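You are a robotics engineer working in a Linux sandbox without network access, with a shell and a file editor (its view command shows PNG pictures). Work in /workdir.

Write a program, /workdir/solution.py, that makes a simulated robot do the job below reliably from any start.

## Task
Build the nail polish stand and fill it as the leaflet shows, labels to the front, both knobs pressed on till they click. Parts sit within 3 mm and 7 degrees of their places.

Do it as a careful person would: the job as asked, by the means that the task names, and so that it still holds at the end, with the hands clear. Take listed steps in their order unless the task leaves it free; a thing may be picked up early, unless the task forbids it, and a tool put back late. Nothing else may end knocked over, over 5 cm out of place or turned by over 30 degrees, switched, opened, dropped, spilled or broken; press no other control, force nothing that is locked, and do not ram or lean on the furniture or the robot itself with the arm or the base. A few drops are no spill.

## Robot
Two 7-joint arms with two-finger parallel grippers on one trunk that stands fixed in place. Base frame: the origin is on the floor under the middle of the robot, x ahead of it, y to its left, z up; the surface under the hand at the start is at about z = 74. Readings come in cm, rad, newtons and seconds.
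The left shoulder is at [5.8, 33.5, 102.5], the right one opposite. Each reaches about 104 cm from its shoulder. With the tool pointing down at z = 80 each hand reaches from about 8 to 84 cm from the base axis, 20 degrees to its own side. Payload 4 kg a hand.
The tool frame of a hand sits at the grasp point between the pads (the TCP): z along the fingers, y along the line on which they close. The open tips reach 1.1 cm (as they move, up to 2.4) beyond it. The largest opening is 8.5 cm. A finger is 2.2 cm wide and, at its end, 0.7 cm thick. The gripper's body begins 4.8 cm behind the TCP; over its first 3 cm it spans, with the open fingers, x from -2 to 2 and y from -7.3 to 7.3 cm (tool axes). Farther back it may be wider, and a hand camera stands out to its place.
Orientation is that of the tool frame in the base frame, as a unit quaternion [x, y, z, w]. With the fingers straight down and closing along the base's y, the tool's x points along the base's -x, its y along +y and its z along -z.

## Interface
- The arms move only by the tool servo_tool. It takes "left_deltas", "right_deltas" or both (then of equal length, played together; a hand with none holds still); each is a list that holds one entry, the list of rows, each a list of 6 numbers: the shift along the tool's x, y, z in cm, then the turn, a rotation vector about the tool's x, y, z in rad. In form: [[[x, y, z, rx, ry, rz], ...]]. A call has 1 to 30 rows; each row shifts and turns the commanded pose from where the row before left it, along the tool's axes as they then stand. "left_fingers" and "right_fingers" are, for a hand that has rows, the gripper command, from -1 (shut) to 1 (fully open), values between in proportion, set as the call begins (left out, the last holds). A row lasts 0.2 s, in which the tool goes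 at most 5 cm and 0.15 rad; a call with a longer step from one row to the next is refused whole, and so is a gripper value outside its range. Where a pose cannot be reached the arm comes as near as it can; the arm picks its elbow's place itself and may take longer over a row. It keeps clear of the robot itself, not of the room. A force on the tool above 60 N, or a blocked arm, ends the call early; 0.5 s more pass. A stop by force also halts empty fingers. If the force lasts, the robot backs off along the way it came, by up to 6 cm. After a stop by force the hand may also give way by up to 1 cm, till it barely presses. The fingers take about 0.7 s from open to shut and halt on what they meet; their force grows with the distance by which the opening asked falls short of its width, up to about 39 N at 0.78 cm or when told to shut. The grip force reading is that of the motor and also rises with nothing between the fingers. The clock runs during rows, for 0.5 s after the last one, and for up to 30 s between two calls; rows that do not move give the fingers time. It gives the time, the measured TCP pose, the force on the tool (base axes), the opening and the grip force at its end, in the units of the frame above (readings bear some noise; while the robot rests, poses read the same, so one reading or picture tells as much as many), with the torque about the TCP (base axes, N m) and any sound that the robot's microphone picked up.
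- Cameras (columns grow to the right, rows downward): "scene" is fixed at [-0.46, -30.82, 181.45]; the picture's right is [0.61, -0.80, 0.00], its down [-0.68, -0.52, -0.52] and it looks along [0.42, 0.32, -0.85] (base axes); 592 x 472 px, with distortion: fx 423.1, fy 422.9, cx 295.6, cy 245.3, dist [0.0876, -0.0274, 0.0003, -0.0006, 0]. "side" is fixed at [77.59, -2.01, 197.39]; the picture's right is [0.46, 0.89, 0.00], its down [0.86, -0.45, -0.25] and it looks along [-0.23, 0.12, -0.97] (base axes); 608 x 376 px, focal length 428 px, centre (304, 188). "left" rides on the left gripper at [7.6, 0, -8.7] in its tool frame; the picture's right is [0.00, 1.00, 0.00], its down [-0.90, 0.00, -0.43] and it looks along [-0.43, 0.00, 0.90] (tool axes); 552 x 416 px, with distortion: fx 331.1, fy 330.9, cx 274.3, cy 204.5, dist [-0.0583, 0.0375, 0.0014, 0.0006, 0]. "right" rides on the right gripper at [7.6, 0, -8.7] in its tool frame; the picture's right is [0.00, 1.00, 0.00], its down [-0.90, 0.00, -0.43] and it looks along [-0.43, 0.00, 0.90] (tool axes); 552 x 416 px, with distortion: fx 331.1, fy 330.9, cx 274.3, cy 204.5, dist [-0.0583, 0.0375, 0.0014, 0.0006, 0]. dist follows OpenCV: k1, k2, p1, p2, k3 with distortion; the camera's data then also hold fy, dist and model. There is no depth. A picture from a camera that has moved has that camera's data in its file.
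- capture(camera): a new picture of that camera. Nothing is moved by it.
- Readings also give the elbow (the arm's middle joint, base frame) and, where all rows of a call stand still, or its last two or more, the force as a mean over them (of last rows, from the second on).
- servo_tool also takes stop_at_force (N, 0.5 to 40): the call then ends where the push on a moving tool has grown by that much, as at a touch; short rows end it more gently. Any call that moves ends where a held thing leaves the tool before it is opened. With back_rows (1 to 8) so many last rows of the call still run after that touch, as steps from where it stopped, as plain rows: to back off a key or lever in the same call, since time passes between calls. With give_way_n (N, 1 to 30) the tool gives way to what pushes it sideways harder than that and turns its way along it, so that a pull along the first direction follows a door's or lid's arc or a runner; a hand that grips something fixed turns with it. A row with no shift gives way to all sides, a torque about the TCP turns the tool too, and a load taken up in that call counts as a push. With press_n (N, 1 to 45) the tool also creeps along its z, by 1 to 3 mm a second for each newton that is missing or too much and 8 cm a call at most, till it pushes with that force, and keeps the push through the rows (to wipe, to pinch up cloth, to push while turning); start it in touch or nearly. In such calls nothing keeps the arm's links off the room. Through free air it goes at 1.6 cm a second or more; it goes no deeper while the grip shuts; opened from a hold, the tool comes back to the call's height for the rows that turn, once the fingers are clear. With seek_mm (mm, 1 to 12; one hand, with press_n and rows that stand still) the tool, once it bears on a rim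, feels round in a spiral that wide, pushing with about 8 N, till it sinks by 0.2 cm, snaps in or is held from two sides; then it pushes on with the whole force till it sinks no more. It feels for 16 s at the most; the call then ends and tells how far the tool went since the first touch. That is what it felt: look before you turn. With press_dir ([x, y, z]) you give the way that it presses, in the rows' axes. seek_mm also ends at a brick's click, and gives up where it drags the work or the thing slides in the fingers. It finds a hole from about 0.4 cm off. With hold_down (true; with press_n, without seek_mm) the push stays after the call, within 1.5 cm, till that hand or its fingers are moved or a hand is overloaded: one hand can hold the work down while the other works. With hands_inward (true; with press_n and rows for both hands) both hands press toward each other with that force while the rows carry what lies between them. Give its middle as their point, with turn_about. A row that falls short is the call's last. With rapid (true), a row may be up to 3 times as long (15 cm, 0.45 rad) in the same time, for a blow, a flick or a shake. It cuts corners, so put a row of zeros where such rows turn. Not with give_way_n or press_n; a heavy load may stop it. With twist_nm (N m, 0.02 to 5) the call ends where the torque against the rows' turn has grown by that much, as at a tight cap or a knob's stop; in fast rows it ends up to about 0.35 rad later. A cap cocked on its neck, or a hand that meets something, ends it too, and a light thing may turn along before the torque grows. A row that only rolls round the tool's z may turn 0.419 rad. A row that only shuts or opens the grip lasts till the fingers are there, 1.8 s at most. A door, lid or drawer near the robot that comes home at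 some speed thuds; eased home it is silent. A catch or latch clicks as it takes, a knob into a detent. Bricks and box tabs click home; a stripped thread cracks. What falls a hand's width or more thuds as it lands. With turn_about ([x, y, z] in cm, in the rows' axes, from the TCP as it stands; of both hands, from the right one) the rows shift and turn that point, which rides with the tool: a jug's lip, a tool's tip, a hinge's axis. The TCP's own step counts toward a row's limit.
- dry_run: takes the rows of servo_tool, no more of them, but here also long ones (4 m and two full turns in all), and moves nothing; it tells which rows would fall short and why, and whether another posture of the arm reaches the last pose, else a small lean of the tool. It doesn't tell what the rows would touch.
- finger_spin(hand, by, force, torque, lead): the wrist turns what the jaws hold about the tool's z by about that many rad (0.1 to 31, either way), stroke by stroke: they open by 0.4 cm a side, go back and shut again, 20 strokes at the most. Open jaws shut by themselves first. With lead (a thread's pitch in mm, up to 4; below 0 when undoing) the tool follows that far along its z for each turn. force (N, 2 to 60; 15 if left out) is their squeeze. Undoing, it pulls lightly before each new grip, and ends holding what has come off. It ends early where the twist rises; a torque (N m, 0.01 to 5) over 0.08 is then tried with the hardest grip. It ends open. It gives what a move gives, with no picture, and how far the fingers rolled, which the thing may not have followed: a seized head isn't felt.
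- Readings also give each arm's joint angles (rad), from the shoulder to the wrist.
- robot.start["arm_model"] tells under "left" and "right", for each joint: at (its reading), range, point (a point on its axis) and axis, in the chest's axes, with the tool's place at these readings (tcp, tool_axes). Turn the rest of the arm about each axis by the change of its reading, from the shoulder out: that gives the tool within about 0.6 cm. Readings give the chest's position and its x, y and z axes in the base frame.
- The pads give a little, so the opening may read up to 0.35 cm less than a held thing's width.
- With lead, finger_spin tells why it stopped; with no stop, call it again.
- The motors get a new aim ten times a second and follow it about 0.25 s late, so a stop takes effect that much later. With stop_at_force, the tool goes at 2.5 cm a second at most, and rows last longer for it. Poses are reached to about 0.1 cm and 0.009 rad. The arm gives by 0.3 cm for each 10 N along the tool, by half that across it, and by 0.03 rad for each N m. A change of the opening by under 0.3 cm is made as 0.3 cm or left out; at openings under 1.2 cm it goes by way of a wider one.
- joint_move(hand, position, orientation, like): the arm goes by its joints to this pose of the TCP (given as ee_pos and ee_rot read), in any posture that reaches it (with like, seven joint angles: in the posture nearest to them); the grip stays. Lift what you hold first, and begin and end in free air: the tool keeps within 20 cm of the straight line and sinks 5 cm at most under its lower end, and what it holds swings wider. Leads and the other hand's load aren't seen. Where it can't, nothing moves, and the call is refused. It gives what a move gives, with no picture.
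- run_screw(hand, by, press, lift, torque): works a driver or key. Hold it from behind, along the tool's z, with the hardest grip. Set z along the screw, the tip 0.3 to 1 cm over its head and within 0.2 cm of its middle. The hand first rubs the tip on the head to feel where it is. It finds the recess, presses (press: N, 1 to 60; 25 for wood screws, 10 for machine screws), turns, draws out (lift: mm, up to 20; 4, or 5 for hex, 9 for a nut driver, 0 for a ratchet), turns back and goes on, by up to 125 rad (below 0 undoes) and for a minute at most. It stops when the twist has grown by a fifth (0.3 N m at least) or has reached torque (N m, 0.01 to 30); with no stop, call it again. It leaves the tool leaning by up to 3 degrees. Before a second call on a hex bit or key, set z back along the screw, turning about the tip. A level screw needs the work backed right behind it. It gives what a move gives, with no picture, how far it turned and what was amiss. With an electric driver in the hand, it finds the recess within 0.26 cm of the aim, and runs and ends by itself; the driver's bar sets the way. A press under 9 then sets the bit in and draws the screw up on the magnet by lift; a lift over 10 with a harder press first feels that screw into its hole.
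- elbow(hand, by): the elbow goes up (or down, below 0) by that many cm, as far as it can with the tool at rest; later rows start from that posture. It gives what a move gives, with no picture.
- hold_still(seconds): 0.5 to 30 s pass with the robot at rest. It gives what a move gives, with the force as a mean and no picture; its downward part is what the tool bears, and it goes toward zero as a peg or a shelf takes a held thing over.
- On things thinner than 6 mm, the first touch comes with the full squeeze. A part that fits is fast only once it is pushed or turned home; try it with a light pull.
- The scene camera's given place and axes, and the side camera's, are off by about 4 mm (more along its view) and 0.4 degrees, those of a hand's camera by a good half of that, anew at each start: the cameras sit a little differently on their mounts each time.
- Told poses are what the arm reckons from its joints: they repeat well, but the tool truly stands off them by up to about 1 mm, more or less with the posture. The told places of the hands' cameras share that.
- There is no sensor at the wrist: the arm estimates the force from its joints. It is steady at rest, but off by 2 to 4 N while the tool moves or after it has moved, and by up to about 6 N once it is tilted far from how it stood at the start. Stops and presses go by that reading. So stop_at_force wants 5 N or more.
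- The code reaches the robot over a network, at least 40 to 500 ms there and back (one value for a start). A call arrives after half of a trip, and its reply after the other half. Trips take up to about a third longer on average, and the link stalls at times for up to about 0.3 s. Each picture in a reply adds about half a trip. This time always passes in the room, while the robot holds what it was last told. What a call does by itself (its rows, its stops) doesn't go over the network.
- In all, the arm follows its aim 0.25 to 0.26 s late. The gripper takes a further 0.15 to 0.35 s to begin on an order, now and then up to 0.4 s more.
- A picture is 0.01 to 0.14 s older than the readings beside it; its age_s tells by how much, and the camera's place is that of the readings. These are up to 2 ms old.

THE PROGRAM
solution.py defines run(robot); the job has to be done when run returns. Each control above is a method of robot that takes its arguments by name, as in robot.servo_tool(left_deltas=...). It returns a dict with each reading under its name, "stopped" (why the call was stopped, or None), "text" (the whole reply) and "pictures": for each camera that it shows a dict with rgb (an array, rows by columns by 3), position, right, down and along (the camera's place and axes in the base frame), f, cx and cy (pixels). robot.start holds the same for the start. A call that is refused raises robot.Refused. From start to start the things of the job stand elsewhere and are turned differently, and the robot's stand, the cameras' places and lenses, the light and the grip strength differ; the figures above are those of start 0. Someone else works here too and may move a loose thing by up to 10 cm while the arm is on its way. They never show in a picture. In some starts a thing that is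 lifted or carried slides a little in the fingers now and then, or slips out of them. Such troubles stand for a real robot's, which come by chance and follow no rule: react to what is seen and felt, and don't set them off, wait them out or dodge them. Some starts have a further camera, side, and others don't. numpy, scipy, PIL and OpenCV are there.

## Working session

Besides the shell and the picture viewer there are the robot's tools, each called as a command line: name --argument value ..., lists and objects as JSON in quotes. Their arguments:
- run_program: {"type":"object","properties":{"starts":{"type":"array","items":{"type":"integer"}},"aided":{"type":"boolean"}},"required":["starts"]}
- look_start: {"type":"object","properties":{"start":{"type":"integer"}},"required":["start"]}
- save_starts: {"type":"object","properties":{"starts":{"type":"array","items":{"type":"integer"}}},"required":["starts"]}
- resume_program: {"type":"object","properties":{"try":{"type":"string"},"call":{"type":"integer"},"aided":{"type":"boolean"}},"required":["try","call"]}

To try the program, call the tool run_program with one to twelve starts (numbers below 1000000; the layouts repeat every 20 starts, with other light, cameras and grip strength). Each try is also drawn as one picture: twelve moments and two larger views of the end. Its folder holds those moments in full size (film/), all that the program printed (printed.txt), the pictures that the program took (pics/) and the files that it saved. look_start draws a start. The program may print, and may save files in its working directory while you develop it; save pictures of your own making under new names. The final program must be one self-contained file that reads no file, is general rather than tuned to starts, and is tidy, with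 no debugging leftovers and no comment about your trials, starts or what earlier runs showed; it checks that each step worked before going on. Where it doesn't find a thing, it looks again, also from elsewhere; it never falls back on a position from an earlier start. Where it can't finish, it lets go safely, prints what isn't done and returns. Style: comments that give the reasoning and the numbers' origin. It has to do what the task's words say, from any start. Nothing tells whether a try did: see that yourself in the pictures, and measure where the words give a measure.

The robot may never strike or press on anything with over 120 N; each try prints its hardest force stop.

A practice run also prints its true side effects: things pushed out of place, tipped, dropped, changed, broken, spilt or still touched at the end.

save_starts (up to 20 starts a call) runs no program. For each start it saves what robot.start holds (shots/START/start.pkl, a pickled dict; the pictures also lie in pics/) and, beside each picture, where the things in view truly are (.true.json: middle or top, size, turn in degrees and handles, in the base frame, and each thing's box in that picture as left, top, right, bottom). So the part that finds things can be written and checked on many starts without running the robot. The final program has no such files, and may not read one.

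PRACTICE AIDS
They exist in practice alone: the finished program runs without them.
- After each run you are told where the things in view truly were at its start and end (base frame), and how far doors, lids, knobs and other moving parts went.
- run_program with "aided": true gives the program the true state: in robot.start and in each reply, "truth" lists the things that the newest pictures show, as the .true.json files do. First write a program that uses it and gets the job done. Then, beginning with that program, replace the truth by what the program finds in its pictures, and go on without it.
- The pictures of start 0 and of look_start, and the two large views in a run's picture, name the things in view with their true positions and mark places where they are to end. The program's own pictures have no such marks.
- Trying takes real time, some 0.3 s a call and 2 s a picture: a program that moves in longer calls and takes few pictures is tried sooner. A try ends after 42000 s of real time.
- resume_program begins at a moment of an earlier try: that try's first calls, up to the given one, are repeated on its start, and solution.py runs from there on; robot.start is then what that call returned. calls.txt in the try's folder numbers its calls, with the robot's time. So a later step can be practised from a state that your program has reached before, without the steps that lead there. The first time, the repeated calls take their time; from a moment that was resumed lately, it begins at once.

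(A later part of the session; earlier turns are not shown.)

```bash
cd /workdir && cat src/50_stock.py
```

```text
# ---------------------------------------------------------------- taking stock

OVERHEAD = 107.0    # the TCP's height from which a hand camera sees half the table's depth

# Where the left hand looks from (x, y, heading, lean); the right one mirrors it. Opposite
# headings also show how the cameras sit on their mounts.
STATIONS = np.array([(48, 46, 20, -8), (48, 27, 0, -8), (48, 8, 0, -8), (46, 14, 90, -10),
                     (38, 8, 180, -10), (38, 27, 180, -10), (38, 46, 180, -10)])
DETOURS = ((0, 0, 0, 0), (7, -9, -15, 8), (-4, 9, 15, 0))       # from one survey to the next


class Surveyor(Cell):
    """Finds the stand and the parts, with the hand cameras alone: they see best and are always there."""

    def __init__(self, robot):
        super().__init__(robot)
        self.seats = leaflet()
        self.base = self.rack = None
        self.lettering = None       # the header's, as it stood at first

    def fitted(self):
        return [s.thing for s in self.seats if s.thing]

    def frame(self):
        """The boards that are already in the stand."""
        return [t for t in self.fitted() if t.shape not in (BOTTLE, KNOB)]

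    def loose(self):
        return [t for t in self.things if t.parent is None and t.shape not in (BASE, RACK)]

    def untidy(self):
        """The loose parts that aren't upright or that lie on the stand."""
        over_base = box(*BASE.high[:2], (0, 50))[None]
        return [t for t in self.loose()
                if t.pose[2, 2] < 0.9995 or within(apply(inv(self.base.pose), t.points()), over_base, -0.3).any()]

    def lacking(self):
        """Shape and colour of each part whose place isn't known."""
        wanted, known = [collections.Counter((a.shape, a.colour) for a in group) for group in (self.seats, self.things)]
        return list((wanted - known).elements())

    def make_way(self, arm):
        for other in self.arms:
            if other is not arm and norm(other.aim[:3, 3] - other.rest[:3, 3]) > 1:
                other.travel(other.rest)

    def survey(self, detour):
        views = []
        for arm in self.arms:
            self.make_way(arm)
            for x, y, heading, lean in STATIONS + detour:
                arm.travel(tool_pose((x, y * arm.sign, OVERHEAD), heading * DEG * arm.sign, lean * DEG))
                views.append(self.look(arm))
        return views

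    def take_stock(self):
        """Finds the stand and all other parts anew; while some are lacking, from other places too."""
        views = []
        for detour in DETOURS:
            views = self.survey(detour) + views
            if self.find_stand(views):
                if self.rack is None and not self.fitted():
                    self.find_laid_out(views)
                self.find_strays(views)
                note('STOCK', self.readings['clock'], len(self.things), [(s.name, c) for s, c in self.lacking()])
                # What is lacking may lie under what has fallen.
                if not self.lacking() or self.untidy() or detour is DETOURS[-1]:
                    return
        raise Trouble("the base is not to be seen")

    def calibrate(self, views, things, reaches):
        freedom = {t: on_a_level(t) for t in things}
        freedom.update({v.sway: [0.03] * 3 + [0.0005] * 3 for v in views})
        if not self.fitted():
            freedom.update({v.mount: [0.3] * 3 + [0.006] * 3 for v in views})
        share = fit(views, things, freedom, self.things, reaches)
        note('calibrate', round(share, 2), *[sv(m.pose) for m in self.mounts.values()])

    def stand_guesses(self, views):
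        """Poses for the base: where it was, and wherever one of the stand's boards seems to be."""
        if self.base:
            yield self.base.pose
        for board in [*self.frame()[::-1], Thing(BASE, np.eye(4))]:
            for _, pose in candidates(views, board.shape, resting(board.shape, TABLE + board.pose[2, 3]), [], True)[:3]:
                for spin in same_looks(board.shape):
                    # The bare base fits either way round: its front is taken to face the robot, or else the left.
                    back = self.base.pose[:3, 1] if self.fitted() else X - 0.6 * Y
                    if (pose @ spin)[:3, 1] @ back > 0:
                        yield pose @ spin @ inv(board.pose)

    def find_stand(self, views):
        base = self.base or Thing(BASE, None)
        trials = [(FOUND, base.pose)]
        for guess in self.stand_guesses(views):
            base.pose = guess
            if self.base is None:
                # Broad parts can be found with the cameras as told, and then show how these really sit.
                planks = [Thing(PLANK, pose) for _, pose in candidates(views, PLANK, resting(PLANK), [], True)[:3]]
                self.calibrate(views, [base, *planks], (10, 6, 3))
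            share = best_fit(views, base, [base.pose], on_a_level(base), [base, *self.fitted()], self.frame())
            note('stand', round(share, 2), base.pose[:3, 3])
            trials.append((share, base.pose))
            if share > 0.8:
                break
        share, base.pose = max(trials, key=lambda t: t[0])
        if share > FOUND:
            self.base = base
        return share > FOUND

    def in_place(self, views, seat, leeway=0.5):
        """Whether the pictures leave no reason to think that the seat's part has left it."""
        thing, before = seat.thing, seat.thing.pose
        share = fit(views, [thing], {thing: np.r_[[0.1] * 3, 0.07 / seat.shape.levers]}, self.things, unseen=1.0)
        off = norm(apply(thing.pose, seat.joints) - apply(seat.pose, seat.joints)).max()
        note('  in place', seat, round(share, 2), round(off, 2))
        thing.pose = before
        # A part that isn't down in its joint is off by the joint's depth, 0.9 cm or more.
        return share > 0.76 and off < leeway or seat.clicked

    def find_laid_out(self, views):
        """Finds the parts as the kit is laid out: all upright, the white boards in their rack."""
        self.things = [self.base]

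        def find(shapes, level=TABLE):
            count = sum(shape in shapes for shape, _ in self.lacking())
            ways = [(s, resting(s, level)) for s in shapes]
            found = sightings(views, ways, self.things, self.cards <= TABLE, count) if count else []
            self.things += found
            return found

        boards = find([HEADER]) + find([TIER3, TIER4])
        racked = find([SIDE], TABLE + 0.7) + find([RAIL], TABLE + 0.5)
        self.calibrate(views, [self.base, *boards, *racked], (4, 2, 2))
        if len(racked) == 3:
            middle = np.mean([t.pose[:3, 3] for t in racked], axis=0)
            self.rack = Thing(RACK, shift(*middle[:2], TABLE) @ turn(yaw_of(racked[0].pose) * Z))
            self.cards = cards_relief(views, self.things)
        self.things += [self.rack] * bool(self.rack)
        names = [colour for _, colour in self.lacking() if colour]
        bottles = find([BOTTLE])
        if bottles:
            colours = np.array([polish_colour(nearest_views(views, b), b, self.things) for b in bottles])
            for name, i in zip(*linear_sum_assignment([polish_gap(colours, n) for n in names])):
                bottles[i].colour = names[name]
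                self.face_label(views, bottles[i])
        find([KNOB])
        self.laid_out = Delaunay(np.vstack([t.points()[:, :2] for t in self.things]))
        if boards and boards[0].shape is HEADER:
            self.lettering = lettering(views, boards[0])

    def find_strays(self, views):
        """Finds the parts that are not where they were last known to be."""
        strays = self.find_lacking(views)
        # Only now is it known what these hide of the others.
        for seat in self.seats:
            if seat.thing and not self.in_place(views, seat):
                self.things.remove(seat.thing)
                seat.thing = None
        for thing in [t for t in self.loose() if t not in strays]:
            share = noted('  still', fit(nearest_views(views, thing), [thing], {thing: on_a_level(thing)}, self.things, unseen=1.0))
            if share < FOUND or any(overlap(thing, stray) for stray in strays):
                self.things.remove(thing)
        for thing in strays + self.find_lacking(views):
            self.examine(thing, views)
        # What is half hidden from above may show from near by: the likeliest spot is worth a look.
        for shape, colour in self.lacking():
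            points = probes(shape, colour)
            score, pose = swarm(shape, points, {c: votes(views, c, self.things, self.cards) for c in points})[0]
            note('suspect', shape.name, colour, score)
            if score > 0.2:
                self.things.append(Thing(shape, pose, colour))
                self.examine(self.things[-1], views)

    def find_lacking(self, views):
        found = []
        for shape, colour in sorted(self.lacking(), key=lambda part: -part[0].radius):
            found += self.find_anyhow(views, shape, colour)
        return found

    def evidence(self, views, thing):
        """Rates poses that look much alike."""
        evidence = edge_evidence(views, thing, self.things)
        if thing.shape is KNOB:
            evidence += 15 * hole_evidence(views, thing, self.things)
        if thing.shape is HEADER and self.lettering is not None:
            evidence += 50 * noted('      letters', lettering(views, thing) @ self.lettering)
        return evidence

    def plausible(self, views, thing):
        if thing.shape is BOTTLE:
            polish = polish_colour(views, thing, self.things)
            if polish_gap(polish, thing.colour) > min(polish_gap(polish, name) for name in sum(ROWS, ())) + 0.05:
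                return False
        # A loose part of another kind may have been pushed out of the way.
        firm = [self.base, *self.fitted(), *[t for t in self.loose() if t.shape is thing.shape is not BOTTLE]]
        return thing.middle()[2] > TABLE and not any(overlap(thing, t) for t in firm)

    def find_anyhow(self, views, shape, colour, hints=()):
        """Seeks a part in whatever pose; returns it in a list, which is empty if it isn't found."""
        points, rated = probes(shape, colour), []
        volumes = {c: votes(views, c, self.things, self.cards) for c in points}
        for attempt in range(4):
            guesses = distinct(shape, swarm(shape, points, volumes))
            for score, pose in guesses + [(0.5, hint) for hint in hints if attempt == 0]:
                thing = Thing(shape, pose, colour)
                near = nearest_views(views, thing)
                if len(near) < 2:
                    continue
                best_fit(near, thing, [pose @ t for t in look_alikes(shape)], anyhow(shape), self.things,
                         rate=lambda _: self.evidence(near, thing))
                share = fit(near, [thing], {thing: anyhow(shape)}, self.things)
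                note('   ', thing, round(score, 2), round(share, 2), thing.middle(), thing.pose[2, :3], len(near))
                # From afar a knob's outline is too small to tell; its colour is its own.
                if (score > 0.5 or share > 0.85 if shape is KNOB else share > 0.7) and self.plausible(near, thing):
                    rated.append((share + score / 2, thing))
            if rated:
                self.things.append(max(rated, key=lambda r: r[0])[1])
                return self.things[-1:]
            if not guesses:
                break
            # The next swarm is kept off the place that misled this one.
            for cell in ((apply(guesses[0][1], shape.skin) - ROOM_CORNER) / VOXEL).round().astype(int):
                volumes[PAINT[shape]][tuple(slice(max(c - 3, 0), max(c + 4, 0)) for c in cell)] = 0
        return []

    def examine(self, stray, far_views=()):
        """Finds a stray part again from near by, with its colour and which way round it lies."""
        note('AROUND', stray, stray.middle())
        views = (self.look_around(stray) + nearest_views(far_views, stray))[:5]
        self.things.remove(stray)
        for thing in self.find_anyhow(views, stray.shape, stray.colour, [stray.pose]):
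            tilt = np.cross(Z, thing.pose[2, :3])
            if thing.pose[2, 2] > 0 and norm(tilt * thing.shape.levers) < 0.3:      # within the fit's error
                thing.pose = thing.pose @ thing.shape.turned(tilt)
            if thing.shape is BOTTLE:
                self.face_label(views, thing)
            note('FALLEN', thing, thing.middle(), thing.pose[2, :3])
            self.claim_seat(thing)

    def claim_seat(self, thing):
        """Counts a part as fitted if it has dropped into its own place."""
        for seat, spin in itertools.product(self.seats, same_looks(thing.shape)):
            if (seat.thing, thing.parent, seat.shape, seat.colour) == (None, None, thing.shape, thing.colour):
                off = norm(apply(self.base.world() @ seat.pose @ spin, seat.shape.skin) - thing.points())
                if off.max() < 0.4 and seat.shape is not KNOB and all(s.thing for s in seat.bearers):
                    self.count_in(thing, seat)

    def count_in(self, thing, seat):
        seat.thing, thing.pose, thing.parent = thing, seat.actual(), self.base

    def look_around(self, thing):
        """Up to five pictures of a thing from all round, each as near and as slanting as the hand can take it."""
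        arm = self.left if thing.middle()[1] > 0 else self.right
        self.make_way(arm)
        stops, relief = [], self.relief(1.2)
        for heading in np.arange(0, 360, 36) * DEG * arm.sign:
            poses = [tool_pose(thing.middle(), heading, lean * DEG) @ shift(0.25 * far - 7.6, 0, 8.7 - far)
                     for lean in (30, 15, 0) for far in 1.5 * thing.shape.radius + np.arange(15, 30, 3)]
            stops += [p for p in poses if arm.strain(p) < 0.93 and relief.lack(apply(p, arm.points())) < -1.2][:1]
        views = []
        for pose in stops[::1 + (len(stops) > 5)]:
            if arm.in_reach(arm.route(pose)):
                arm.travel(pose)
                views.append(self.look(arm))
        return views

    def face_label(self, views, bottle):
        """Turns the bottle's frame so that its front is the face most likely to bear the label.

        Returns whether the label is sure to be on the face that was the front before.
        """
        others = [t for t in self.things if t is not bottle]
        faces = [Thing(BOTTLE, bottle.pose @ turn(a * DEG * Z), bottle.colour) for a in (0, 90, 180, 270)]
        bottle.labels += [label_evidence(views, face, others) for face in faces]
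        note('faces', bottle.colour, bottle.labels)
        # Among faces not yet seen, the one toward the robot is the easiest to look at.
        best = np.argmax(bottle.labels + [0.1 * face.pose[0, 1] for face in faces])
        bottle.pose, bottle.labels = faces[best].pose, np.roll(bottle.labels, -best)
        bottle.marked = best == 0 and bottle.labels[0] > 0.7
        return bottle.marked

    def fit_stand(self, view):
        """Follows the stand, which slides easily, and the play of its boards."""
        freedom = {t: [0.02] * 3 + [0.002, 0.008 if t.shape is SIDE else 0.002, 0.002] for t in self.frame()}
        freedom[self.base] = [0.3, 0.3, 0.04, 0.001, 0.001, 0.03]
        before = {t: t.pose for t in freedom}
        share = fit([view], list(freedom), freedom, self.things)
        note('  stand', round(share, 2), sv(before[self.base], self.base.pose)[[0, 1, 2, 5]], 'lean', np.array([sv(s.pose, s.thing.pose)[4] for s in self.seats[:2] if s.thing]))
        if share < 0.7:     # a stand that has slid along one of its axes still has half its edges in place
            for thing, pose in before.items():
                thing.pose = pose
            raise Trouble("the stand is not where it was")
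```

```bash
cd /workdir && cat src/60_handle.py
```

```text
# ---------------------------------------------------------------- picking up and putting down

HOVER = 7.0         # above a grasp, the camera sees the whole part between the open fingers
SLIDE = 3.5         # how far a load may slide down and still be held: the pads are 3.7 long
TOUCH = 8.0         # N; the force reading wanders by up to 4 N in free air


def lookout(thing, grasp):
    """Where the hand looks at a thing before it takes it: at a bottle's label, at a long board's face and both ends."""
    aside, back = {BOTTLE: (-3, 0), RAIL: (-3, 2.5), HEADER: (-3, 2.5)}.get(thing.shape, (0, 0))
    return shift(HOVER * Z) @ thing.world() @ shift(aside * Y) @ grasp.pose @ shift(back * X)


def way_out(tool):
    """The steepest way up on which a thing between the open fingers stays clear of both."""
    return unit(Z - tool[2, 1] * tool[:3, 1])


class Handler(Surveyor):
    def plan(self, things, seat, without=None):
        """The best arm, thing, grasp, opening and turn that suit both ends of the way, or None."""
        here, options = self.relief(0.2, without), []
        for arm, thing, grasp, spin in itertools.product(self.arms, things, grasps(seat.shape), same_looks(seat.shape)):
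            start, end = thing.world() @ grasp.pose, self.base.world() @ seat.pose @ spin @ grasp.pose
            strain = max(map(arm.strain, (start, lookout(thing, grasp), end, shift((seat.depth + 4) * Z) @ end)))
            if strain < 1:
                turning = abs(arm.unwound(start)[3] - arm.unwound(end)[3])
                cost = grasp.cost + 10 * max(0, strain - 0.92) + turning / 10 + norm((start - end)[:3, 3]) / 100
                options.append((cost + norm((start - arm.aim)[:3, 3]) / 200, arm, thing, grasp, spin))
        for arm, thing, grasp, spin in self.ranked(options):
            end = self.base.world() @ seat.pose @ spin @ grasp.pose
            if here.lack(apply(end, hand_points(grasp.width + 1.0))) < 0:
                for opening in grasp.width + np.array([1.8, 1.2, 0.7]):
                    if here.lack(apply(thing.world() @ grasp.pose, hand_points(opening))) < 0:
                        return arm, thing, grasp, opening, spin
        return None

    def seize(self, arm, thing, grasp, opening, share):
        """Closes in on a thing of whose outline the hand has just seen that share; returns whether it holds it."""
        pose = thing.world() @ grasp.pose
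        arm.reckon()
        if arm.move(pose, stride=0.5, stop_at_force=TOUCH):
            if norm((arm.world() - pose)[:3, 3]) > 0.3:
                return False
            arm.rise(0.2)
        arm.grip(0)
        note('grip', arm.read('grip_width'), arm.read('grasp_force'), sv(pose, arm.world()))
        before, arm.sight = thing.pose, self.look(arm)
        now = noted('closed', fit([arm.sight], [thing], {thing: [0.15, 0.15, 0.05, 0.02, 0.02, 0.1]}, self.things))
        thing.pose = before
        if abs(arm.read("grip_width") - grasp.width) > 0.4 or now < share - 0.25:
            arm.grip(opening)
            return False
        thing.pose = arm.hold = inv(arm.world()) @ thing.world()
        thing.parent, arm.load, arm.slack, arm.source = arm, thing, SLIDE, pose
        return True

    def pick(self, arm, thing, grasp, opening, share):
        pose = thing.world() @ grasp.pose
        above = shift(HOVER * way_out(pose)) @ pose
        arm.grip(opening)
        arm.move(above)
        if not self.seize(arm, thing, grasp, opening, share):
            arm.move(above)
            raise self.lose(thing, "was not between the fingers")
        if arm.rise(2.0, stride=0.5):
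            raise Trouble(f"the {thing} did not come up")

    def fit_load(self, view, arm):
        """Finds how the load lies in the fingers; returns how sure that is, from 0 to 1."""
        load, pivot = arm.load, pads(arm.read("grip_width"))
        at_pads, load.pose = inv(arm.hold) @ pivot, arm.hold
        if load.shape is BOTTLE:
            # Nearly end-on and glossy, a bottle's outline can't tell a long slide from a swing. Its round cap may turn.
            alike, drift = likeness(arm.sight, view, load)
            spread = spread_about(at_pads, [0.1, 0.1, 0.03, 0.01, 0.005 + 0.015 * drift, 0.15])
            best_fit([view], load, [arm.hold], spread, self.things)
            note('  load', round(alike, 2), sv(inv(pivot) @ load.pose @ inv(arm.hold) @ pivot), drift)
            return alike
        # The pads leave a load free to slide between them and to swing. Rail and header show
        # little but their long edges, which say next to nothing about a swing.
        spread = [0.1, 0.1, 0.05, 0.01, 0.002 if load.shape in (RAIL, HEADER) else 0.02, 0.02]
        spread = spread_about(at_pads, [0.2, 0.1, 0.03, 0.003, 0.03, 0.003] if load.shape is KNOB else spread)
        firm = best_fit([view], load, [arm.hold], spread, self.things)
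        note('  load', round(firm, 2), sv(inv(pivot) @ load.pose @ inv(arm.hold) @ pivot))
        if firm < 0.85 or norm(apply(load.pose - arm.hold, load.shape.middle)) > 0.2:
            guesses = [shift(-slide * arm.world()[2, :3]) @ pivot @ turn(swing * Y) @ inv(pivot) @ arm.hold
                       for slide, swing in grid(np.arange(-0.9, 3.4, 0.3), [0] if load.shape is KNOB else span(0.24, 0.12))]
            slid = best_fit([view], load, guesses, spread * (1, 1, 6, 1, 1, 1), self.things)
            note('  loose', round(firm, 2), round(slid, 2), sv(inv(pivot) @ load.pose @ inv(arm.hold) @ pivot))
            if slid > 1.12 * firm:
                note('SLID')
                arm.hold = load.pose
        return best_fit([view], load, [arm.hold], spread, self.things)

    def let_go(self, arm):
        arm.load = None
        arm.grip(arm.read("grip_width") + 1.0)
        arm.rise(HOVER, stride=1.5)
        arm.grip(WIDE)

    def open_spots(self, arm, thing, grasp, lying):
        """Poses on the bare table for a thing that lies and is held as given; those with most room first."""
        relief, options = self.relief(0.8, without=thing), []
        room = ndimage.distance_transform_edt(relief.heights <= TABLE, MAP_CELL / 3)
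        places = grid(np.arange(26, 66, 2), span(56, 2), [0])
        for yaw in np.arange(0, 360, 15) * DEG:
            points = (apply(turn(yaw * Z) @ lying, thing.shape.skin[::5]) + places[:, None]).reshape(-1, 3)
            clear = room[tuple(relief.cells(points).T)] * (self.laid_out.find_simplex(points[:, :2]) >= 0)
            to_edge = np.clip(points[:, 0] - self.laid_out.min_bound[0] + 2, 0, 8)
            clear = np.minimum(clear, to_edge).reshape(len(places), -1).min(1)
            for place, free in zip(places, clear):
                if free > clear.max() / 3:
                    pose = shift(place) @ turn(yaw * Z) @ lying
                    tool = pose @ grasp.pose
                    strain = max(arm.strain(tool), arm.strain(shift(HOVER * Z) @ tool))
                    if strain < 1:
                        cost = 20 * max(0, strain - 0.9) - free / 2 + norm(tool[:3, 3] - thing.middle()) / 20
                        options.append((cost + abs(arm.winding(arm.unwound(tool)) - 2) / 4, pose, tool))
        hand = hand_points(grasp.width + 1.0)
        return (pose for pose, tool in self.ranked(options) if relief.lack(apply(tool, hand)) < 0.3)

    def resting_place(self, arm, thing, grasp):
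        """Where to put a thing, or None: as near upright as the grasp allows, and best where it can be fetched from."""
        up = max((Z, X, -X, Y, -Y, -Z),
                 key=lambda u: rests_on(thing.shape, grasp, u) * (3 + 2 * u[2]) - grasp.pose[:3, 2] @ u)
        lying = resting(thing.shape, TABLE, np.pi * X if up[2] < 0 else np.cross(up, Z) * np.pi / 2)
        spots = list(itertools.islice(self.open_spots(arm, thing, grasp, lying), 150))
        seat = next(s for s in self.seats if (s.thing, s.shape, s.colour) == (None, thing.shape, thing.colour))
        handy = (pose for pose in spots if up[2] > 0 and self.plan([Thing(thing.shape, pose)], seat, without=thing))
        return next(itertools.chain(handy, spots), None)

    def put_down(self, arm, pose):
        note('DOWN', arm.load, apply(pose, arm.load.shape.middle), pose[2, :3])
        arm.travel(shift(arm.slack * Z) @ pose @ inv(arm.load.pose))
        arm.rise(-arm.slack - 0.2, stride=0.2, stop_at_force=TOUCH)
        arm.load.pose, arm.load.parent = pose, None
        self.let_go(arm)

    def unload(self, arm):
        """Puts down whatever the hand still holds after trouble, or else back where it came from."""
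        if self.fit_load(self.look(arm), arm) < FOUND:
            arm.load.pose, arm.slack = arm.hold, SLIDE + arm.load.shape.radius / 2
        self.make_way(arm)
        pose = self.resting_place(arm, arm.load, Grasp(arm.read("grip_width"), inv(arm.load.pose), 0))
        self.put_down(arm, arm.source @ arm.load.pose if pose is None else pose)


# ---------------------------------------------------------------- setting fallen parts right

MEETING = (45, 0, 107)      # where the hands pass a part between them, well above the stand


class Tidier(Handler):
    def holds(self, thing):
        """The ways to pick a thing up as it lies: (arm, grasp, opening); the best for standing it up first."""
        relief, pose, options = self.relief(0.2, without=thing), thing.world(), []
        for (point, line, width, cost), way, lean in itertools.product(pinches(thing.shape), (1, -1), span(50, 10)):
            across = way * pose[:3, :3] @ line
            down = unit(across[2] * across - Z)
            tool = pose_of(apply(pose, point), np.c_[np.cross(across, down), across, down]) @ turn(lean * DEG * Y)
            if abs(across[2]) > 0.7 or tool[2, 2] > -0.55:
                continue
            for opening in np.minimum(width + np.array([1.8, 1.0]), WIDE):
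                hand = apply(tool @ inv(pads(width)), np.vstack([hand_points(width), hand_points(opening)]))
                lift = max(0, relief.lack(hand) + 0.15)
                raised = shift(lift * way_out(tool)) @ tool @ inv(pads(width))
                grasp = Grasp(width, inv(pose) @ raised, cost + 2 * lift + (lean / 45) ** 2 + (width + 1.8 - opening))
                # The tips have to get past the middle of a round body; a bottle's flat faces are higher.
                if lift < (1.1 if width == 2.6 else 0.45) and not hand_meets(thing.shape.boxes, grasp.pose, width + 0.9, 0.1):
                    slant = (np.arccos(-0.999 * grasp.pose[2, 2]) / (45 * DEG)) ** 2
                    slant += 6 * (not rests_on(thing.shape, grasp, Z))
                    for arm in self.arms:
                        strain = max(arm.strain(raised), arm.strain(shift(HOVER * Z) @ raised))
                        if strain < 1:
                            options.append((grasp.cost + slant + 20 * max(0, strain - 0.9), arm, grasp, opening))
        return self.ranked(options)

    def meeting(self, giver, shape, held):
        """How a board in the giver's grasp can be offered for a grasp from above: (its pose, that grasp) or None."""
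        taker, options = self.other(giver), []
        hand = np.concatenate([PALM, finger_boxes(held.width), finger_boxes(min(held.width + 1.5, WIDE))])
        for grasp in grasps(shape):
            apart = held.pose[:3, 2] - grasp.pose[:3, 2]
            if norm(apart) < 1.2 or any(hand_meets(hand, inv(held.pose) @ grasp.pose @ shift(-back * Z), grasp.width + 2.5, 0.4)
                                        for back in (0, 3, 6)):
                continue
            facing = pose_of((0, 0, 0), Rotation.align_vectors([-giver.sign * Y], [unit(apart)])[0].as_matrix())
            for angle in np.arange(0, 360, 15) * DEG:
                pose = shift(MEETING) @ turn(angle * Y) @ facing @ shift(-(held.pose + grasp.pose)[:3, 3] / 2)
                tools = (giver, pose @ held.pose), (taker, pose @ grasp.pose)
                if all(a.strain(t) < 0.97 and t[2, 2] < 0.2 and 0 < a.winding(a.unwound(t)) < 320 * DEG for a, t in tools):
                    options.append((grasp.cost + sum(t[2, 2] + abs(t[0, 2]) for _, t in tools), pose, grasp))
        return next(iter(self.ranked(options)), None)

    def hand_over(self, giver, pose, grasp, place):
        """Passes the load, offered in that pose, into that grasp of the other hand, which is to put it in place."""
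        taker, thing, opening = self.other(giver), giver.load, grasp.width + 2.5
        note('HAND', thing, giver.name, (pose @ inv(thing.pose))[:3, 2], (pose @ grasp.pose)[:3, 2])
        giver.travel(pose @ inv(thing.pose))
        ready = pose @ grasp.pose @ shift(-10 * Z)
        taker.travel(shift(15 * taker.sign * Y) @ ready)
        taker.travel(ready)
        view, pivot = self.look(taker), pads(giver.read("grip_width"))
        guesses = [pivot @ turn(sag * Y) @ inv(pivot) @ giver.hold for sag in span(0.6, 0.05)]
        share = best_fit([view, self.look(giver)], thing, guesses, anyhow(thing.shape, 0.3), [])
        note('  offered', round(share, 2), sv(inv(pivot) @ thing.pose @ inv(giver.hold) @ pivot))
        held = Grasp(giver.read("grip_width"), inv(thing.pose), 0)
        taker.grip(opening)
        if (share < FOUND or taker.move(thing.world() @ grasp.pose @ shift(-HOVER * Z))
                or not self.seize(taker, thing, grasp, opening, fit([view], [thing], {}, [], (2,)))):
            self.withdraw(taker)
            raise Trouble(f"the {thing} could not be handed over")
        giver.load, taker.source = None, place @ grasp.pose
        giver.grip(held.width + 1.5)
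        self.withdraw(giver)

    def withdraw(self, arm):
        back = arm.aim @ shift(-10 * Z)
        arm.move(back, shift(15 * arm.sign * Y) @ back, stride=2.0)
        arm.grip(WIDE)
        arm.travel(arm.rest)

    def relay(self, thing):
        """Brings a thing to an open spot and as near upright as one go can; returns False if no hold suits."""
        if thing.shape is KNOB:     # it is round, so its x axis may be taken to be the level one
            thing.pose = thing.pose @ turn(np.arctan2(-thing.pose[2, 0], thing.pose[2, 1]) * Z)
        holds = self.holds(thing)
        if not holds:
            return False
        (arm, grasp, opening), meeting = holds[0], None
        if thing.shape not in (BOTTLE, KNOB) and not rests_on(thing.shape, grasp, Z):
            passes = ((hold, self.meeting(hold[0], thing.shape, hold[1])) for hold in holds[:80])
            (arm, grasp, opening), meeting = next((p for p in passes if p[1]), (holds[0], None))
        bearer, last_grasp = (self.other(arm), meeting[1]) if meeting else (arm, grasp)
        place = self.resting_place(bearer, thing, last_grasp)
        if place is None:
            return False
        pose = thing.world() @ grasp.pose
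        note('RELAY', thing, arm.name, grasp.width, opening, grasp.pose[:3, 3], pose[:3, 2])
        self.make_way(arm)
        arm.travel(shift(HOVER * way_out(pose)) @ pose)
        share = noted('  there', fit([self.look(arm)], [thing], {thing: on_a_level(thing, 0.2, 0.03)}, self.things))
        if share < 0.5:
            raise self.lose(thing, "is not where it was")
        self.pick(arm, thing, grasp, opening, share)
        if meeting:
            self.hand_over(arm, *meeting, place)
        self.put_down(bearer, place)
        self.examine(thing)
        return True

    def free(self, thing):
        """Relays the thing, or if it is hemmed in, the nearest neighbour that can be moved."""
        near = sorted(self.loose(), key=lambda t: norm(t.points()[::5, None] - thing.points()[::5]).min())
        if not any(self.relay(t) for t in near[:4]):
            raise Trouble(f"the hands find no hold on the {thing}")

    def tidy(self):
        for _ in range(3 * len(self.untidy()) + 3):
            if not self.untidy():
                return
            self.free(max(self.untidy(), key=lambda t: t.middle()[2]))
        raise Trouble("a part does not stay upright")
```

```bash
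cd /workdir && cat src/70_job.py
```

```text
# ---------------------------------------------------------------- the job

class Job(Tidier):
    def hover_over(self, seat):
        """Where a part waits for a look: above its seat, and clear in front of steps and posts."""
        return self.base.world() @ shift(0, -1.6, seat.depth + SLIDE) @ seat.pose

    def fetch(self, seat):
        """Picks up a part for the seat. Returns the arm that holds it."""
        for _ in range(10):
            self.tidy()
            things = [t for t in self.loose() if (t.shape, t.colour) == (seat.shape, seat.colour)]
            if not things:
                raise Trouble(f"the {seat} is not to be seen")
            plan = self.plan(things, seat)
            if plan is None:
                self.free(things[0])
                continue
            arm, thing, grasp, opening, spin = plan
            self.make_way(arm)
            arm.travel(lookout(thing, grasp))
            view, before = self.look(arm), thing.pose
            share = settle([view], thing, self.things)
            note('pre', arm.name, round(share, 2), sv(before, thing.pose), 'grasp', grasp.pose[:3, 2], opening)
            if share < FOUND:
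                raise self.lose(thing, "is not where it was")
            if seat.shape is not BOTTLE or self.face_label([view], thing):
                self.pick(arm, thing, grasp, opening, share)
                thing.pose = arm.hold = thing.pose @ inv(spin)
                return arm
        raise Trouble(f"the {seat} can't be taken the right way round")

    def measure(self, arm):
        """Finds the stand and the hand's load anew, both in the same picture."""
        view = self.look(arm)
        if self.fit_load(view, arm) < 0.5:
            raise Trouble(f"the {arm.load} has shifted in the fingers")
        self.fit_stand(view)

    def miss(self, thing, seat):
        """How far each joint of the thing is from its place, in the stand's axes."""
        return apply(inv(self.base.world() @ seat.actual()) @ thing.world(), seat.joints) - seat.joints

    def align(self, arm, seat, offset):
        """Brings the load over its joint; returns whether it got there without a touch.

        The arm stops anywhere within a millimetre, which is twice the joints' play, so it steps
        aside and comes back until the readings say that it has stopped well.
        """
        goal = self.base.world() @ shift(offset + (seat.depth + 0.35) * Z) @ seat.actual() @ inv(arm.load.pose)
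        above, front = shift(0.4 * Z) @ goal, -self.base.world()[:3, 1]
        for attempt in range(16):
            aside = shift(0.5 * front) @ above @ turn(np.sin(attempt * np.arange(2, 5)) * DEG)
            if arm.move(aside, above, above, goal, stride=1.0, stop_at_force=TOUCH):
                return False
            arm.reckon()
            miss = np.abs(self.miss(arm.load, seat) - offset)[:, :2].max()
            if miss < (0.045 if seat.shape is BOTTLE else 0.03) + 0.002 * attempt:
                break
        note('    align', attempt, round(miss, 3))
        return True

    def lower(self, arm, seat):
        """Lowers the load into its seat; where it meets a rim, it tries again in a widening spiral."""
        for attempt in range(12):
            self.measure(arm)
            offset = apply(turn(2.4 * attempt * Z), 0.055 * np.sqrt(max(attempt - 1, 0)) * X)
            if self.align(arm, seat, offset):
                f = arm.read('force')
                arm.rise(-0.1 - self.miss(arm.load, seat)[:, 2].mean(), stride=0.2, stop_at_force=TOUCH)
                note('lowered', self.miss(arm.load, seat).ravel(), np.subtract(arm.read('force'), f))
                if self.clicked():
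                    return
                self.measure(arm)
                note('SEEN', attempt, self.miss(arm.load, seat).ravel())
                miss = np.abs(self.miss(arm.load, seat))
                if miss.mean(0).max() < 0.35 and miss.max() < seat.depth / 2:
                    return
            arm.rise(max(seat.depth + 1.5 - self.miss(arm.load, seat)[:, 2].min(), 1.0), stride=0.5)
        raise Trouble(f"the {seat} does not go in")

    def insert(self, arm, seat):
        arm.travel(self.hover_over(seat) @ inv(arm.load.pose))
        self.sounds = ""
        self.lower(arm, seat)
        self.count_in(arm.load, seat)
        self.let_go(arm)
        seat.clicked, view = seat.shape is KNOB and self.clicked(), self.look(arm)
        self.fit_stand(view)
        # From above, the height of rail and header shows only in their width: 0.5 cm to a pixel.
        if not self.in_place([view], seat, leeway=1.2 if seat.shape in (RAIL, HEADER) else 0.5):
            raise Trouble(f"the {seat} did not stay in its place")
        note('PLACED', seat, self.readings['clock'])

    def press_home(self, seat):
        """Presses a knob with the tips of shut fingers; between the pads it would slide up before it clicks.

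        The hand stands as upright as its reach allows. If it leans, the tips' lower edge does the pressing.
        """
        top, options = apply(seat.thing.world(), KNOB.high[2] * Z), []
        for arm, heading, lean in itertools.product(self.arms, span(180, 30), (0, 5, 10, 15)):
            pose = tool_pose(top, arm.heading + heading * DEG, lean * DEG) @ shift(-min(lean / 12, 0.9), 0, -tip_reach(0))
            strain = max(arm.strain(pose), arm.strain(shift(3 * Z) @ pose))
            effort = abs(arm.unwound(pose)[3] - arm.heading) / 3 + norm((pose - arm.aim)[:3, 3]) / 50
            options.append((lean / 5 + effort + 100 * max(0, strain - 0.97), arm, pose))
        arm, pose = self.ranked(options)[0]
        note('PRESS', arm.name, pose[:3, 2], arm.strain(pose))
        self.make_way(arm)
        arm.grip(0)
        arm.travel(shift(1.5 * Z) @ pose)
        self.sounds = ""
        arm.rise(-2.5, stride=0.2, stop_at_force=TOUCH)
        note('touched', (arm.world() - pose)[:3, 3])
        if norm((arm.world() - pose)[:3, 3]) < 0.6:
            arm.press()
        seat.clicked = self.clicked()
        arm.move(shift(3 * Z) @ pose)
        arm.grip(WIDE)
        if not seat.clicked:
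            raise Trouble("the knob does not click")

    def inspect(self):
        """Looks at the stand's middle from the front and from so far that all of it shows between the fingers."""
        poses = [self.base.world() @ tool_pose(13 * Z, 90 * DEG, lean * DEG) @ shift(7, 0, -22) for lean in (20, 10, 30, 0, 40)]
        arm, pose = min(((a, p) for p in poses for a in self.arms), key=lambda o: max(o[0].strain(o[1]), 0.95))
        self.make_way(arm)
        arm.travel(pose)
        view = self.look(arm)
        self.fit_stand(view)
        for seat in self.seats:
            if seat.thing and not self.in_place([view], seat):
                raise Trouble(f"the {seat} is not in its place")

    def build(self):
        for seat in self.seats:
            if seat.thing is None:
                note('==', seat)
                if seat.shape is HEADER:
                    self.inspect()
                self.insert(self.fetch(seat), seat)
            if not seat.done():
                self.press_home(seat)
        self.inspect()

    def empty_hands(self):
        for arm in sorted(self.arms, key=lambda a: a.load is not None):
            if arm.load:
                self.unload(arm)
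            arm.rise(max(0.0, OVERHEAD - arm.aim[2, 3]))
            arm.grip(WIDE)

    def retire(self):
        """Leaves the hands empty and clear. A load that can't be taken anywhere is lowered till it bears."""
        for last in False, False, True:
            with contextlib.suppress(Trouble, self.robot.Refused):
                for arm in self.arms:
                    if last and arm.load:
                        arm.rise(TABLE + 2.5 - arm.aim[2, 3], stride=0.4, stop_at_force=TOUCH)
                        self.let_go(arm)
                self.empty_hands()
                return self.make_way(None)

    def work(self):
        """Builds the stand. After any trouble it looks at everything anew, while that gets it further."""
        for arm in self.arms:
            arm.unfold()
        most, setbacks = 0, 0
        while setbacks < 5:
            try:
                self.empty_hands()
                self.take_stock()
                self.build()
                break
            except (Trouble, self.robot.Refused) as trouble:
                print(f"Looking anew: {trouble}.")
                note('TROUBLE', trouble, self.readings['clock'])
                setbacks = 1 if len(self.fitted()) > most else setbacks + 1
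                self.whim = 0.3 * (setbacks - 1)
                most = max(most, len(self.fitted()))
        self.retire()
        left = [str(s) for s in self.seats if not s.done()]
        print("Not in place: " + ", ".join(left) if left else "The stand is built and filled.")


def run(robot):
    Job(robot).work()
```

```bash
cd /workdir && cat src/30_arm.py
```

```text
# ---------------------------------------------------------------- arms

STILL = [0.0] * 6
WIDE = 8.5
POSTURE = [-1.05, 0.4, -0.6, 1.37, 0.18, 1.7, 2.9]      # at rest: elbow up and a little out
FELL_SHORT = "the arm fell short"
SCATTER = np.diag([0.04] * 3 + [0.003] * 3) ** 2    # of where a tool comes to rest about its aim


class Trouble(Exception):
    """A step did not work out; it may be tried again."""


def tool_pose(point, heading, lean=0.0):
    """Fingers down, the camera looking toward heading; with lean, the tips point that way too."""
    return shift(point) @ turn(heading * Z) @ turn((np.pi - lean) * Y)


@functools.cache
def hand_points(opening):
    return skin([*PALM, *finger_boxes(opening)])


class Relief:
    """The height of whatever stands on the table, widened by a margin, in cells of 1 mm."""

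    def __init__(self, cards, things, margin):
        cards = ndimage.maximum_filter(cards.astype(np.float32), 2 * int(margin / MAP_CELL) + 3)
        self.heights = cv2.resize(cards, None, fx=3, fy=3, interpolation=cv2.INTER_NEAREST)
        solids = []
        for thing in things:
            pose = thing.world()
            wider = np.outer((-margin, margin), 1 - pose[2, :3] ** 2)
            solids += [apply(pose, grid(*(b + wider).T)) for b in thing.shape.boxes]
        for corners in sorted(solids, key=lambda c: c[:, 2].max()):
            cv2.fillConvexPoly(self.heights, cv2.convexHull(self.cells(corners)[:, ::-1]), corners[:, 2].max())

    def cells(self, points):
        cells = (points[:, :2] - MAP_CORNER) * 3 / MAP_CELL + 1.5
        return np.clip(cells, 0, np.array(self.heights.shape) - 1).astype(np.int32)

    def at(self, points):
        return self.heights[tuple(self.cells(points).T)]

    def lack(self, points):
        """By how much the points would have to rise to clear everything."""
        return (self.at(points) - points[:, 2]).max()


def arch_over(heights):
    """The lowest curve without dips that stays above the heights."""
    n, out = len(heights), np.array(heights, float)
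    for i in range(n - 1):
        out[i + 1] = out[i] + max((out[i + 1:] - out[i]) / np.arange(1, n - i))
    return out


class Arm:
    """One arm: the pose that it was last told, how far its wrist is wound, and its load."""

    def __init__(self, cell, name):
        self.cell, self.name = cell, name
        self.sign = 1 if name == "left" else -1
        self.shoulder = np.array([5.8, 33.5 * self.sign, 102.5])
        self.rest = tool_pose((32, 54 * self.sign, 108), 40 * DEG * self.sign, -15 * DEG)
        self.aim, self.heading, self.doubt = self.world(), 0.0, SCATTER
        self.load = None
        self.hold = None        # the load's pose in the hand when it last sat firmly
        self.slack = 0.0        # how much lower than that it may hang
        self.source = None      # the tool's pose where it picked the load up
        self.sight = None       # what its camera saw there

    def read(self, what):
        return self.cell.readings[f"{self.name}_{what}"]

    def world(self, view=None):
        if view is not None:
            return view.tools[self.name]
        return shift(self.read("ee_pos")) @ turn(Rotation.from_quat(self.read("ee_rot")).as_rotvec())

    # A course is (x, y, z, heading, two tilts). Its heading counts whole turns, because the
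    # last joint stops just short of a full one: at the heading that points from the shoulder.

    def course(self, pose, near):
        axis = np.cross(-Z, pose[:3, 2])
        tilt = unit(axis) * np.arctan2(norm(axis), -pose[2, 2])
        heading = near + wrap(yaw_of(turn(-tilt) @ pose) + np.pi - near)
        return np.r_[pose[:3, 3], heading, apply(turn(-heading * Z), tilt)[:2]]

    @staticmethod
    def pose(course):
        return shift(course[:3]) @ turn(course[3] * Z) @ turn(np.r_[course[4:], 0]) @ turn(np.pi * Y)

    def winding(self, course):
        x, y, _ = course[:3] - self.shoulder
        return self.sign * (course[3] - np.arctan2(y, x))

    def unwound(self, pose):
        """The pose's course within the wrist's range; the elbow can make up 25 degrees."""
        course = self.course(pose, self.heading)
        while self.winding(course) < -25 * DEG:
            course[3] += 2 * np.pi * self.sign
        while self.winding(course) > 345 * DEG:
            course[3] -= 2 * np.pi * self.sign
        return course

    def strain(self, pose):
        """Below 1 where the arm reaches the pose; the lengths are those of the arm's model."""
        wrist = apply(pose, -30.95 * Z) - self.shoulder
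        upper, lower, far = 42.08, 31.45, norm(wrist)
        at_other_arm = pose[1, 3] * self.sign < -32 or norm((wrist + self.shoulder * (0, 2, 0))[:2]) < 26
        if not 26 < far < 72.5 or at_other_arm or self.cell.at_shelf(wrist + self.shoulder):
            return 2.0
        along = (upper ** 2 - lower ** 2 + far ** 2) / (2 * far)
        elbow = wrist * along / far + unit(Z - wrist * wrist[2] / far ** 2) * np.sqrt(upper ** 2 - along ** 2)
        bend = np.arccos(np.clip(unit(wrist - elbow) @ pose[:3, 2], -1, 1))
        return max(far / 72.0, 1.26 - far / 100, bend / 1.97)

    def marks(self, courses, stride):
        """Courses from the aim through the given ones, at most stride cm and 0.14 rad apart."""
        marks = [self.course(self.aim, self.heading)]
        for course in courses:
            way = course - marks[-1]
            count = int(max(norm(way[:3]) / stride, (abs(way[3]) + norm(way[4:])) / 0.14) - 1e-6) + 1
            marks += list(np.linspace(marks[-1], course, count + 1)[1:])
        return np.array(marks)

    def rows(self, marks):
        return [step_between(self.pose(a), self.pose(b)).tolist() for a, b in zip(marks, marks[1:])]

    def servo(self, rows, **options):
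        return self.cell.call("servo_tool", **{f"{self.name}_deltas": [rows]}, **options)

    def follow(self, courses, stride=4.5, **options):
        """Goes through the courses. Returns why it stopped early, or None."""
        marks = self.marks(courses, stride)
        for first in range(0, len(marks) - 1, 30):
            passed = marks[first:first + 31]
            stopped = self.servo(self.rows(passed), **options)
            now = passed[-1]
            if stopped:
                # The commanded pose stays on the rows' line, as far along as the tool got.
                line = np.linspace(passed[:-1], passed[1:], 100).reshape(-1, 6)
                off = line - self.course(self.world(), self.heading)
                off[:, 3:] = 10 * wrap(off[:, 3:])
                now = line[np.argmin(norm(off))]
            off = step_between(self.pose(now), self.world())
            if norm(off[:3]) > 0.5 or norm(off[3:]) > 0.03:
                # An arm that fell short or backed off goes on from where it stands.
                now, stopped = self.course(self.world(), now[3]), stopped or FELL_SHORT
            way = now[:3] - passed[0, :3]
            self.doubt = lever(way) @ self.doubt @ lever(way).T + SCATTER * (norm(way) / 50 + bool(stopped))
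            self.aim, self.heading = self.pose(now), now[3]
            self.check_load(stopped)
            if stopped:
                return stopped
        return None

    def check_load(self, stopped):
        if self.load and stopped:
            self.grip(0)        # gives the fingers time to shut if they are empty
        if self.load and self.read("grip_width") < 0.4:
            thing, self.load = self.load, None
            raise self.cell.lose(thing, "slipped out of the fingers")

    def reckon(self):
        """Corrects the aim by the reading in free air. Rows are relative, so their errors add up."""
        here = self.world()
        off = np.r_[(here - self.aim)[:3, 3], Rotation.from_matrix(here[:3, :3] @ self.aim[:3, :3].T).as_rotvec()]
        gain = self.doubt @ np.linalg.inv(self.doubt + SCATTER)
        off, at = gain @ off, self.aim[:3, 3]
        self.aim = shift(at + off[:3]) @ turn(off[3:]) @ shift(-at) @ self.aim
        self.doubt = self.doubt - gain @ self.doubt

    def move(self, *poses, **options):
        return self.follow([self.course(p, self.heading) for p in poses], **options)

    def grip(self, opening):
        self.servo([STILL], **{f"{self.name}_fingers": float(np.clip(2 * opening / WIDE - 1, -1, 1))})

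    def press(self):
        """Pushes straight down, no harder than it takes to hear a click, and comes up again."""
        up = self.aim[2, :3]
        for force in 15, 25, 35, 45:
            self.servo([STILL] * 8, press_n=force, press_dir=(-up).tolist())
            note('press', force, self.cell.sounds, self.read('force'), (self.world() - self.aim)[:3, 3])
            if self.cell.clicked():
                break
        # The commanded pose has crept 0.06 cm deeper for each newton.
        self.servo([np.r_[(0.06 * force + 1) / 4 * up, 0, 0, 0].tolist()] * 4)
        self.aim, self.doubt = self.world(), SCATTER

    def points(self):
        """The hand and its load as points in the tool frame."""
        points = hand_points(self.read("grip_width"))
        return points if self.load is None else np.vstack([points, apply(self.load.pose, self.load.shape.skin)])

    def arch(self, start, end, bow):
        """Courses that lead straight up, over everything on the way and straight down; bow is added midway."""
        clearance = self.slack if self.load else 1.2
        way = np.abs(end - start) + 2 * np.abs(bow)
        count = 3 * int(max(norm(way[:2]), norm(way[3:]) / 0.04) / 3) + 4
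        line = np.linspace(start, end, count) + np.outer(np.sin(np.linspace(0, np.pi, count)), bow)
        relief, points = self.cell.relief(1.2), self.points()
        line[:, 2] = arch_over([c[2] + max(0, relief.lack(apply(self.pose(c), points)) + clearance) for c in line])
        # The arm cuts corners by its delay, so it waits at both.
        return np.array([line[0], line[0], *line[::3], line[-1], line[-1], end])

    def route(self, pose):
        """The straightest way to the pose that is in reach all along; if need be the hand stands upright midway."""
        start, end, options = self.course(self.aim, self.heading), self.unwound(pose), []
        for bow in [STILL] + [np.r_[x, 0, 0, 0, -(start + end)[4:] / 2] for x in (0, 8, -8)]:
            courses = self.arch(start, end, bow)
            options.append((sum(self.strain(self.pose(c)) >= 1 for c in courses), courses))
            if options[-1][0] == 0:
                break
        return min(options, key=lambda o: o[0])[1]

    def in_reach(self, courses):
        marks = self.marks(courses, 4.5)
        rows = self.rows(marks[np.unique(np.linspace(0, len(marks) - 1, 31).astype(int))])
        return "fall short" not in self.cell.robot.dry_run(**{f"{self.name}_deltas": [rows]})["text"]

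    def rise(self, by, **options):
        return self.move(shift(by * Z) @ self.aim, **options)

    def unfold(self):
        """Goes up and by its joints to the resting place, in a known posture."""
        self.rise(max(0.0, self.rest[2, 3] + 6 * bool(self.load) - self.aim[2, 3]))
        self.cell.call("joint_move", hand=self.name, position=self.rest[:3, 3].tolist(), like=POSTURE,
                       orientation=Rotation.from_matrix(self.rest[:3, :3]).as_quat().tolist())
        self.aim, self.heading, self.doubt = self.world(), self.course(self.rest, 0.0)[3], SCATTER

    def travel(self, pose):
        for attempt in range(3):
            # Near the shoulder the upper arm may swing round its upright, toward the first joint's stop.
            if abs(self.read("joint angles")[0]) > 2.0 or attempt == 2:
                self.unfold()
            route = self.route(pose)
            # Rows are relative, so all that follow one that falls short go astray. Then the way is taken step by step.
            for leg in [route] if self.in_reach(route) else route[:, None]:
                stopped = self.follow(leg, stride=3.0 if self.load else 4.5)
                off = step_between(self.pose(leg[-1]), self.aim)
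                if stopped not in (None, FELL_SHORT):
                    raise Trouble(stopped)
                if norm(off[:3]) + 10 * norm(off[3:]) > 3:
                    break
            if not stopped:
                return self.reckon()
        raise Trouble(FELL_SHORT)


class Cell:
    """The robot with its cameras, and all that is known to stand on the table."""

    def __init__(self, robot):
        self.robot, self.readings = robot, robot.start
        self.left, self.right = self.arms = Arm(self, "left"), Arm(self, "right")
        self.mounts = {arm.name: Camera() for arm in self.arms}
        self.things = []
        self.cards = np.full(MAP_CELLS, TABLE)
        self.laid_out = None        # the outline of where the kit lay at first, which is sure to be table
        self.sounds = ""
        self.whim, self.rng = 0.0, np.random.default_rng(0)

    def other(self, arm):
        return self.right if arm is self.left else self.left

    def at_shelf(self, wrist):
        """Whether a wrist there, or the forearm that slopes down to it, comes within 6 cm of the wall shelf.

        The shelf is 130 cm up and begins 53 cm behind the table's edge, the kit 2 to 4 cm behind that edge.
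        """
        under = wrist[0] + 6 - (self.laid_out.min_bound[0] + 49) if self.laid_out else 0
        return under > 0 and wrist[2] + 6 + under / 2 > 130

    def ranked(self, options):
        """Options (cost, ...) without their cost, the cheapest first. The whim keeps a retry from failing the same way."""
        return [o[1:] for o in sorted(options, key=lambda o: o[0] + self.whim * self.rng.normal())]

    def call(self, control, **arguments):
        self.readings = getattr(self.robot, control)(**arguments)
        self.sounds += self.readings.get("heard") or ""
        return self.readings["stopped"]

    def clicked(self):
        return "snap" in self.sounds

    def lose(self, thing, why):
        """Forgets where a thing is, so that it is sought anew. Returns the Trouble to raise."""
        self.things.remove(thing)
        return Trouble(f"the {thing} {why}")

    def relief(self, margin, without=None):
        return Relief(self.cards, [t for t in self.things if t.parent not in self.arms and t is not without], margin)

    def look(self, arm):
        picture = self.robot.capture(camera=arm.name)["pictures"][arm.name]
        return View(picture, arm.name, self.mounts[arm.name], {a.name: a.world() for a in self.arms},
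                    {a.name: a.read("grip_width") for a in self.arms})
```

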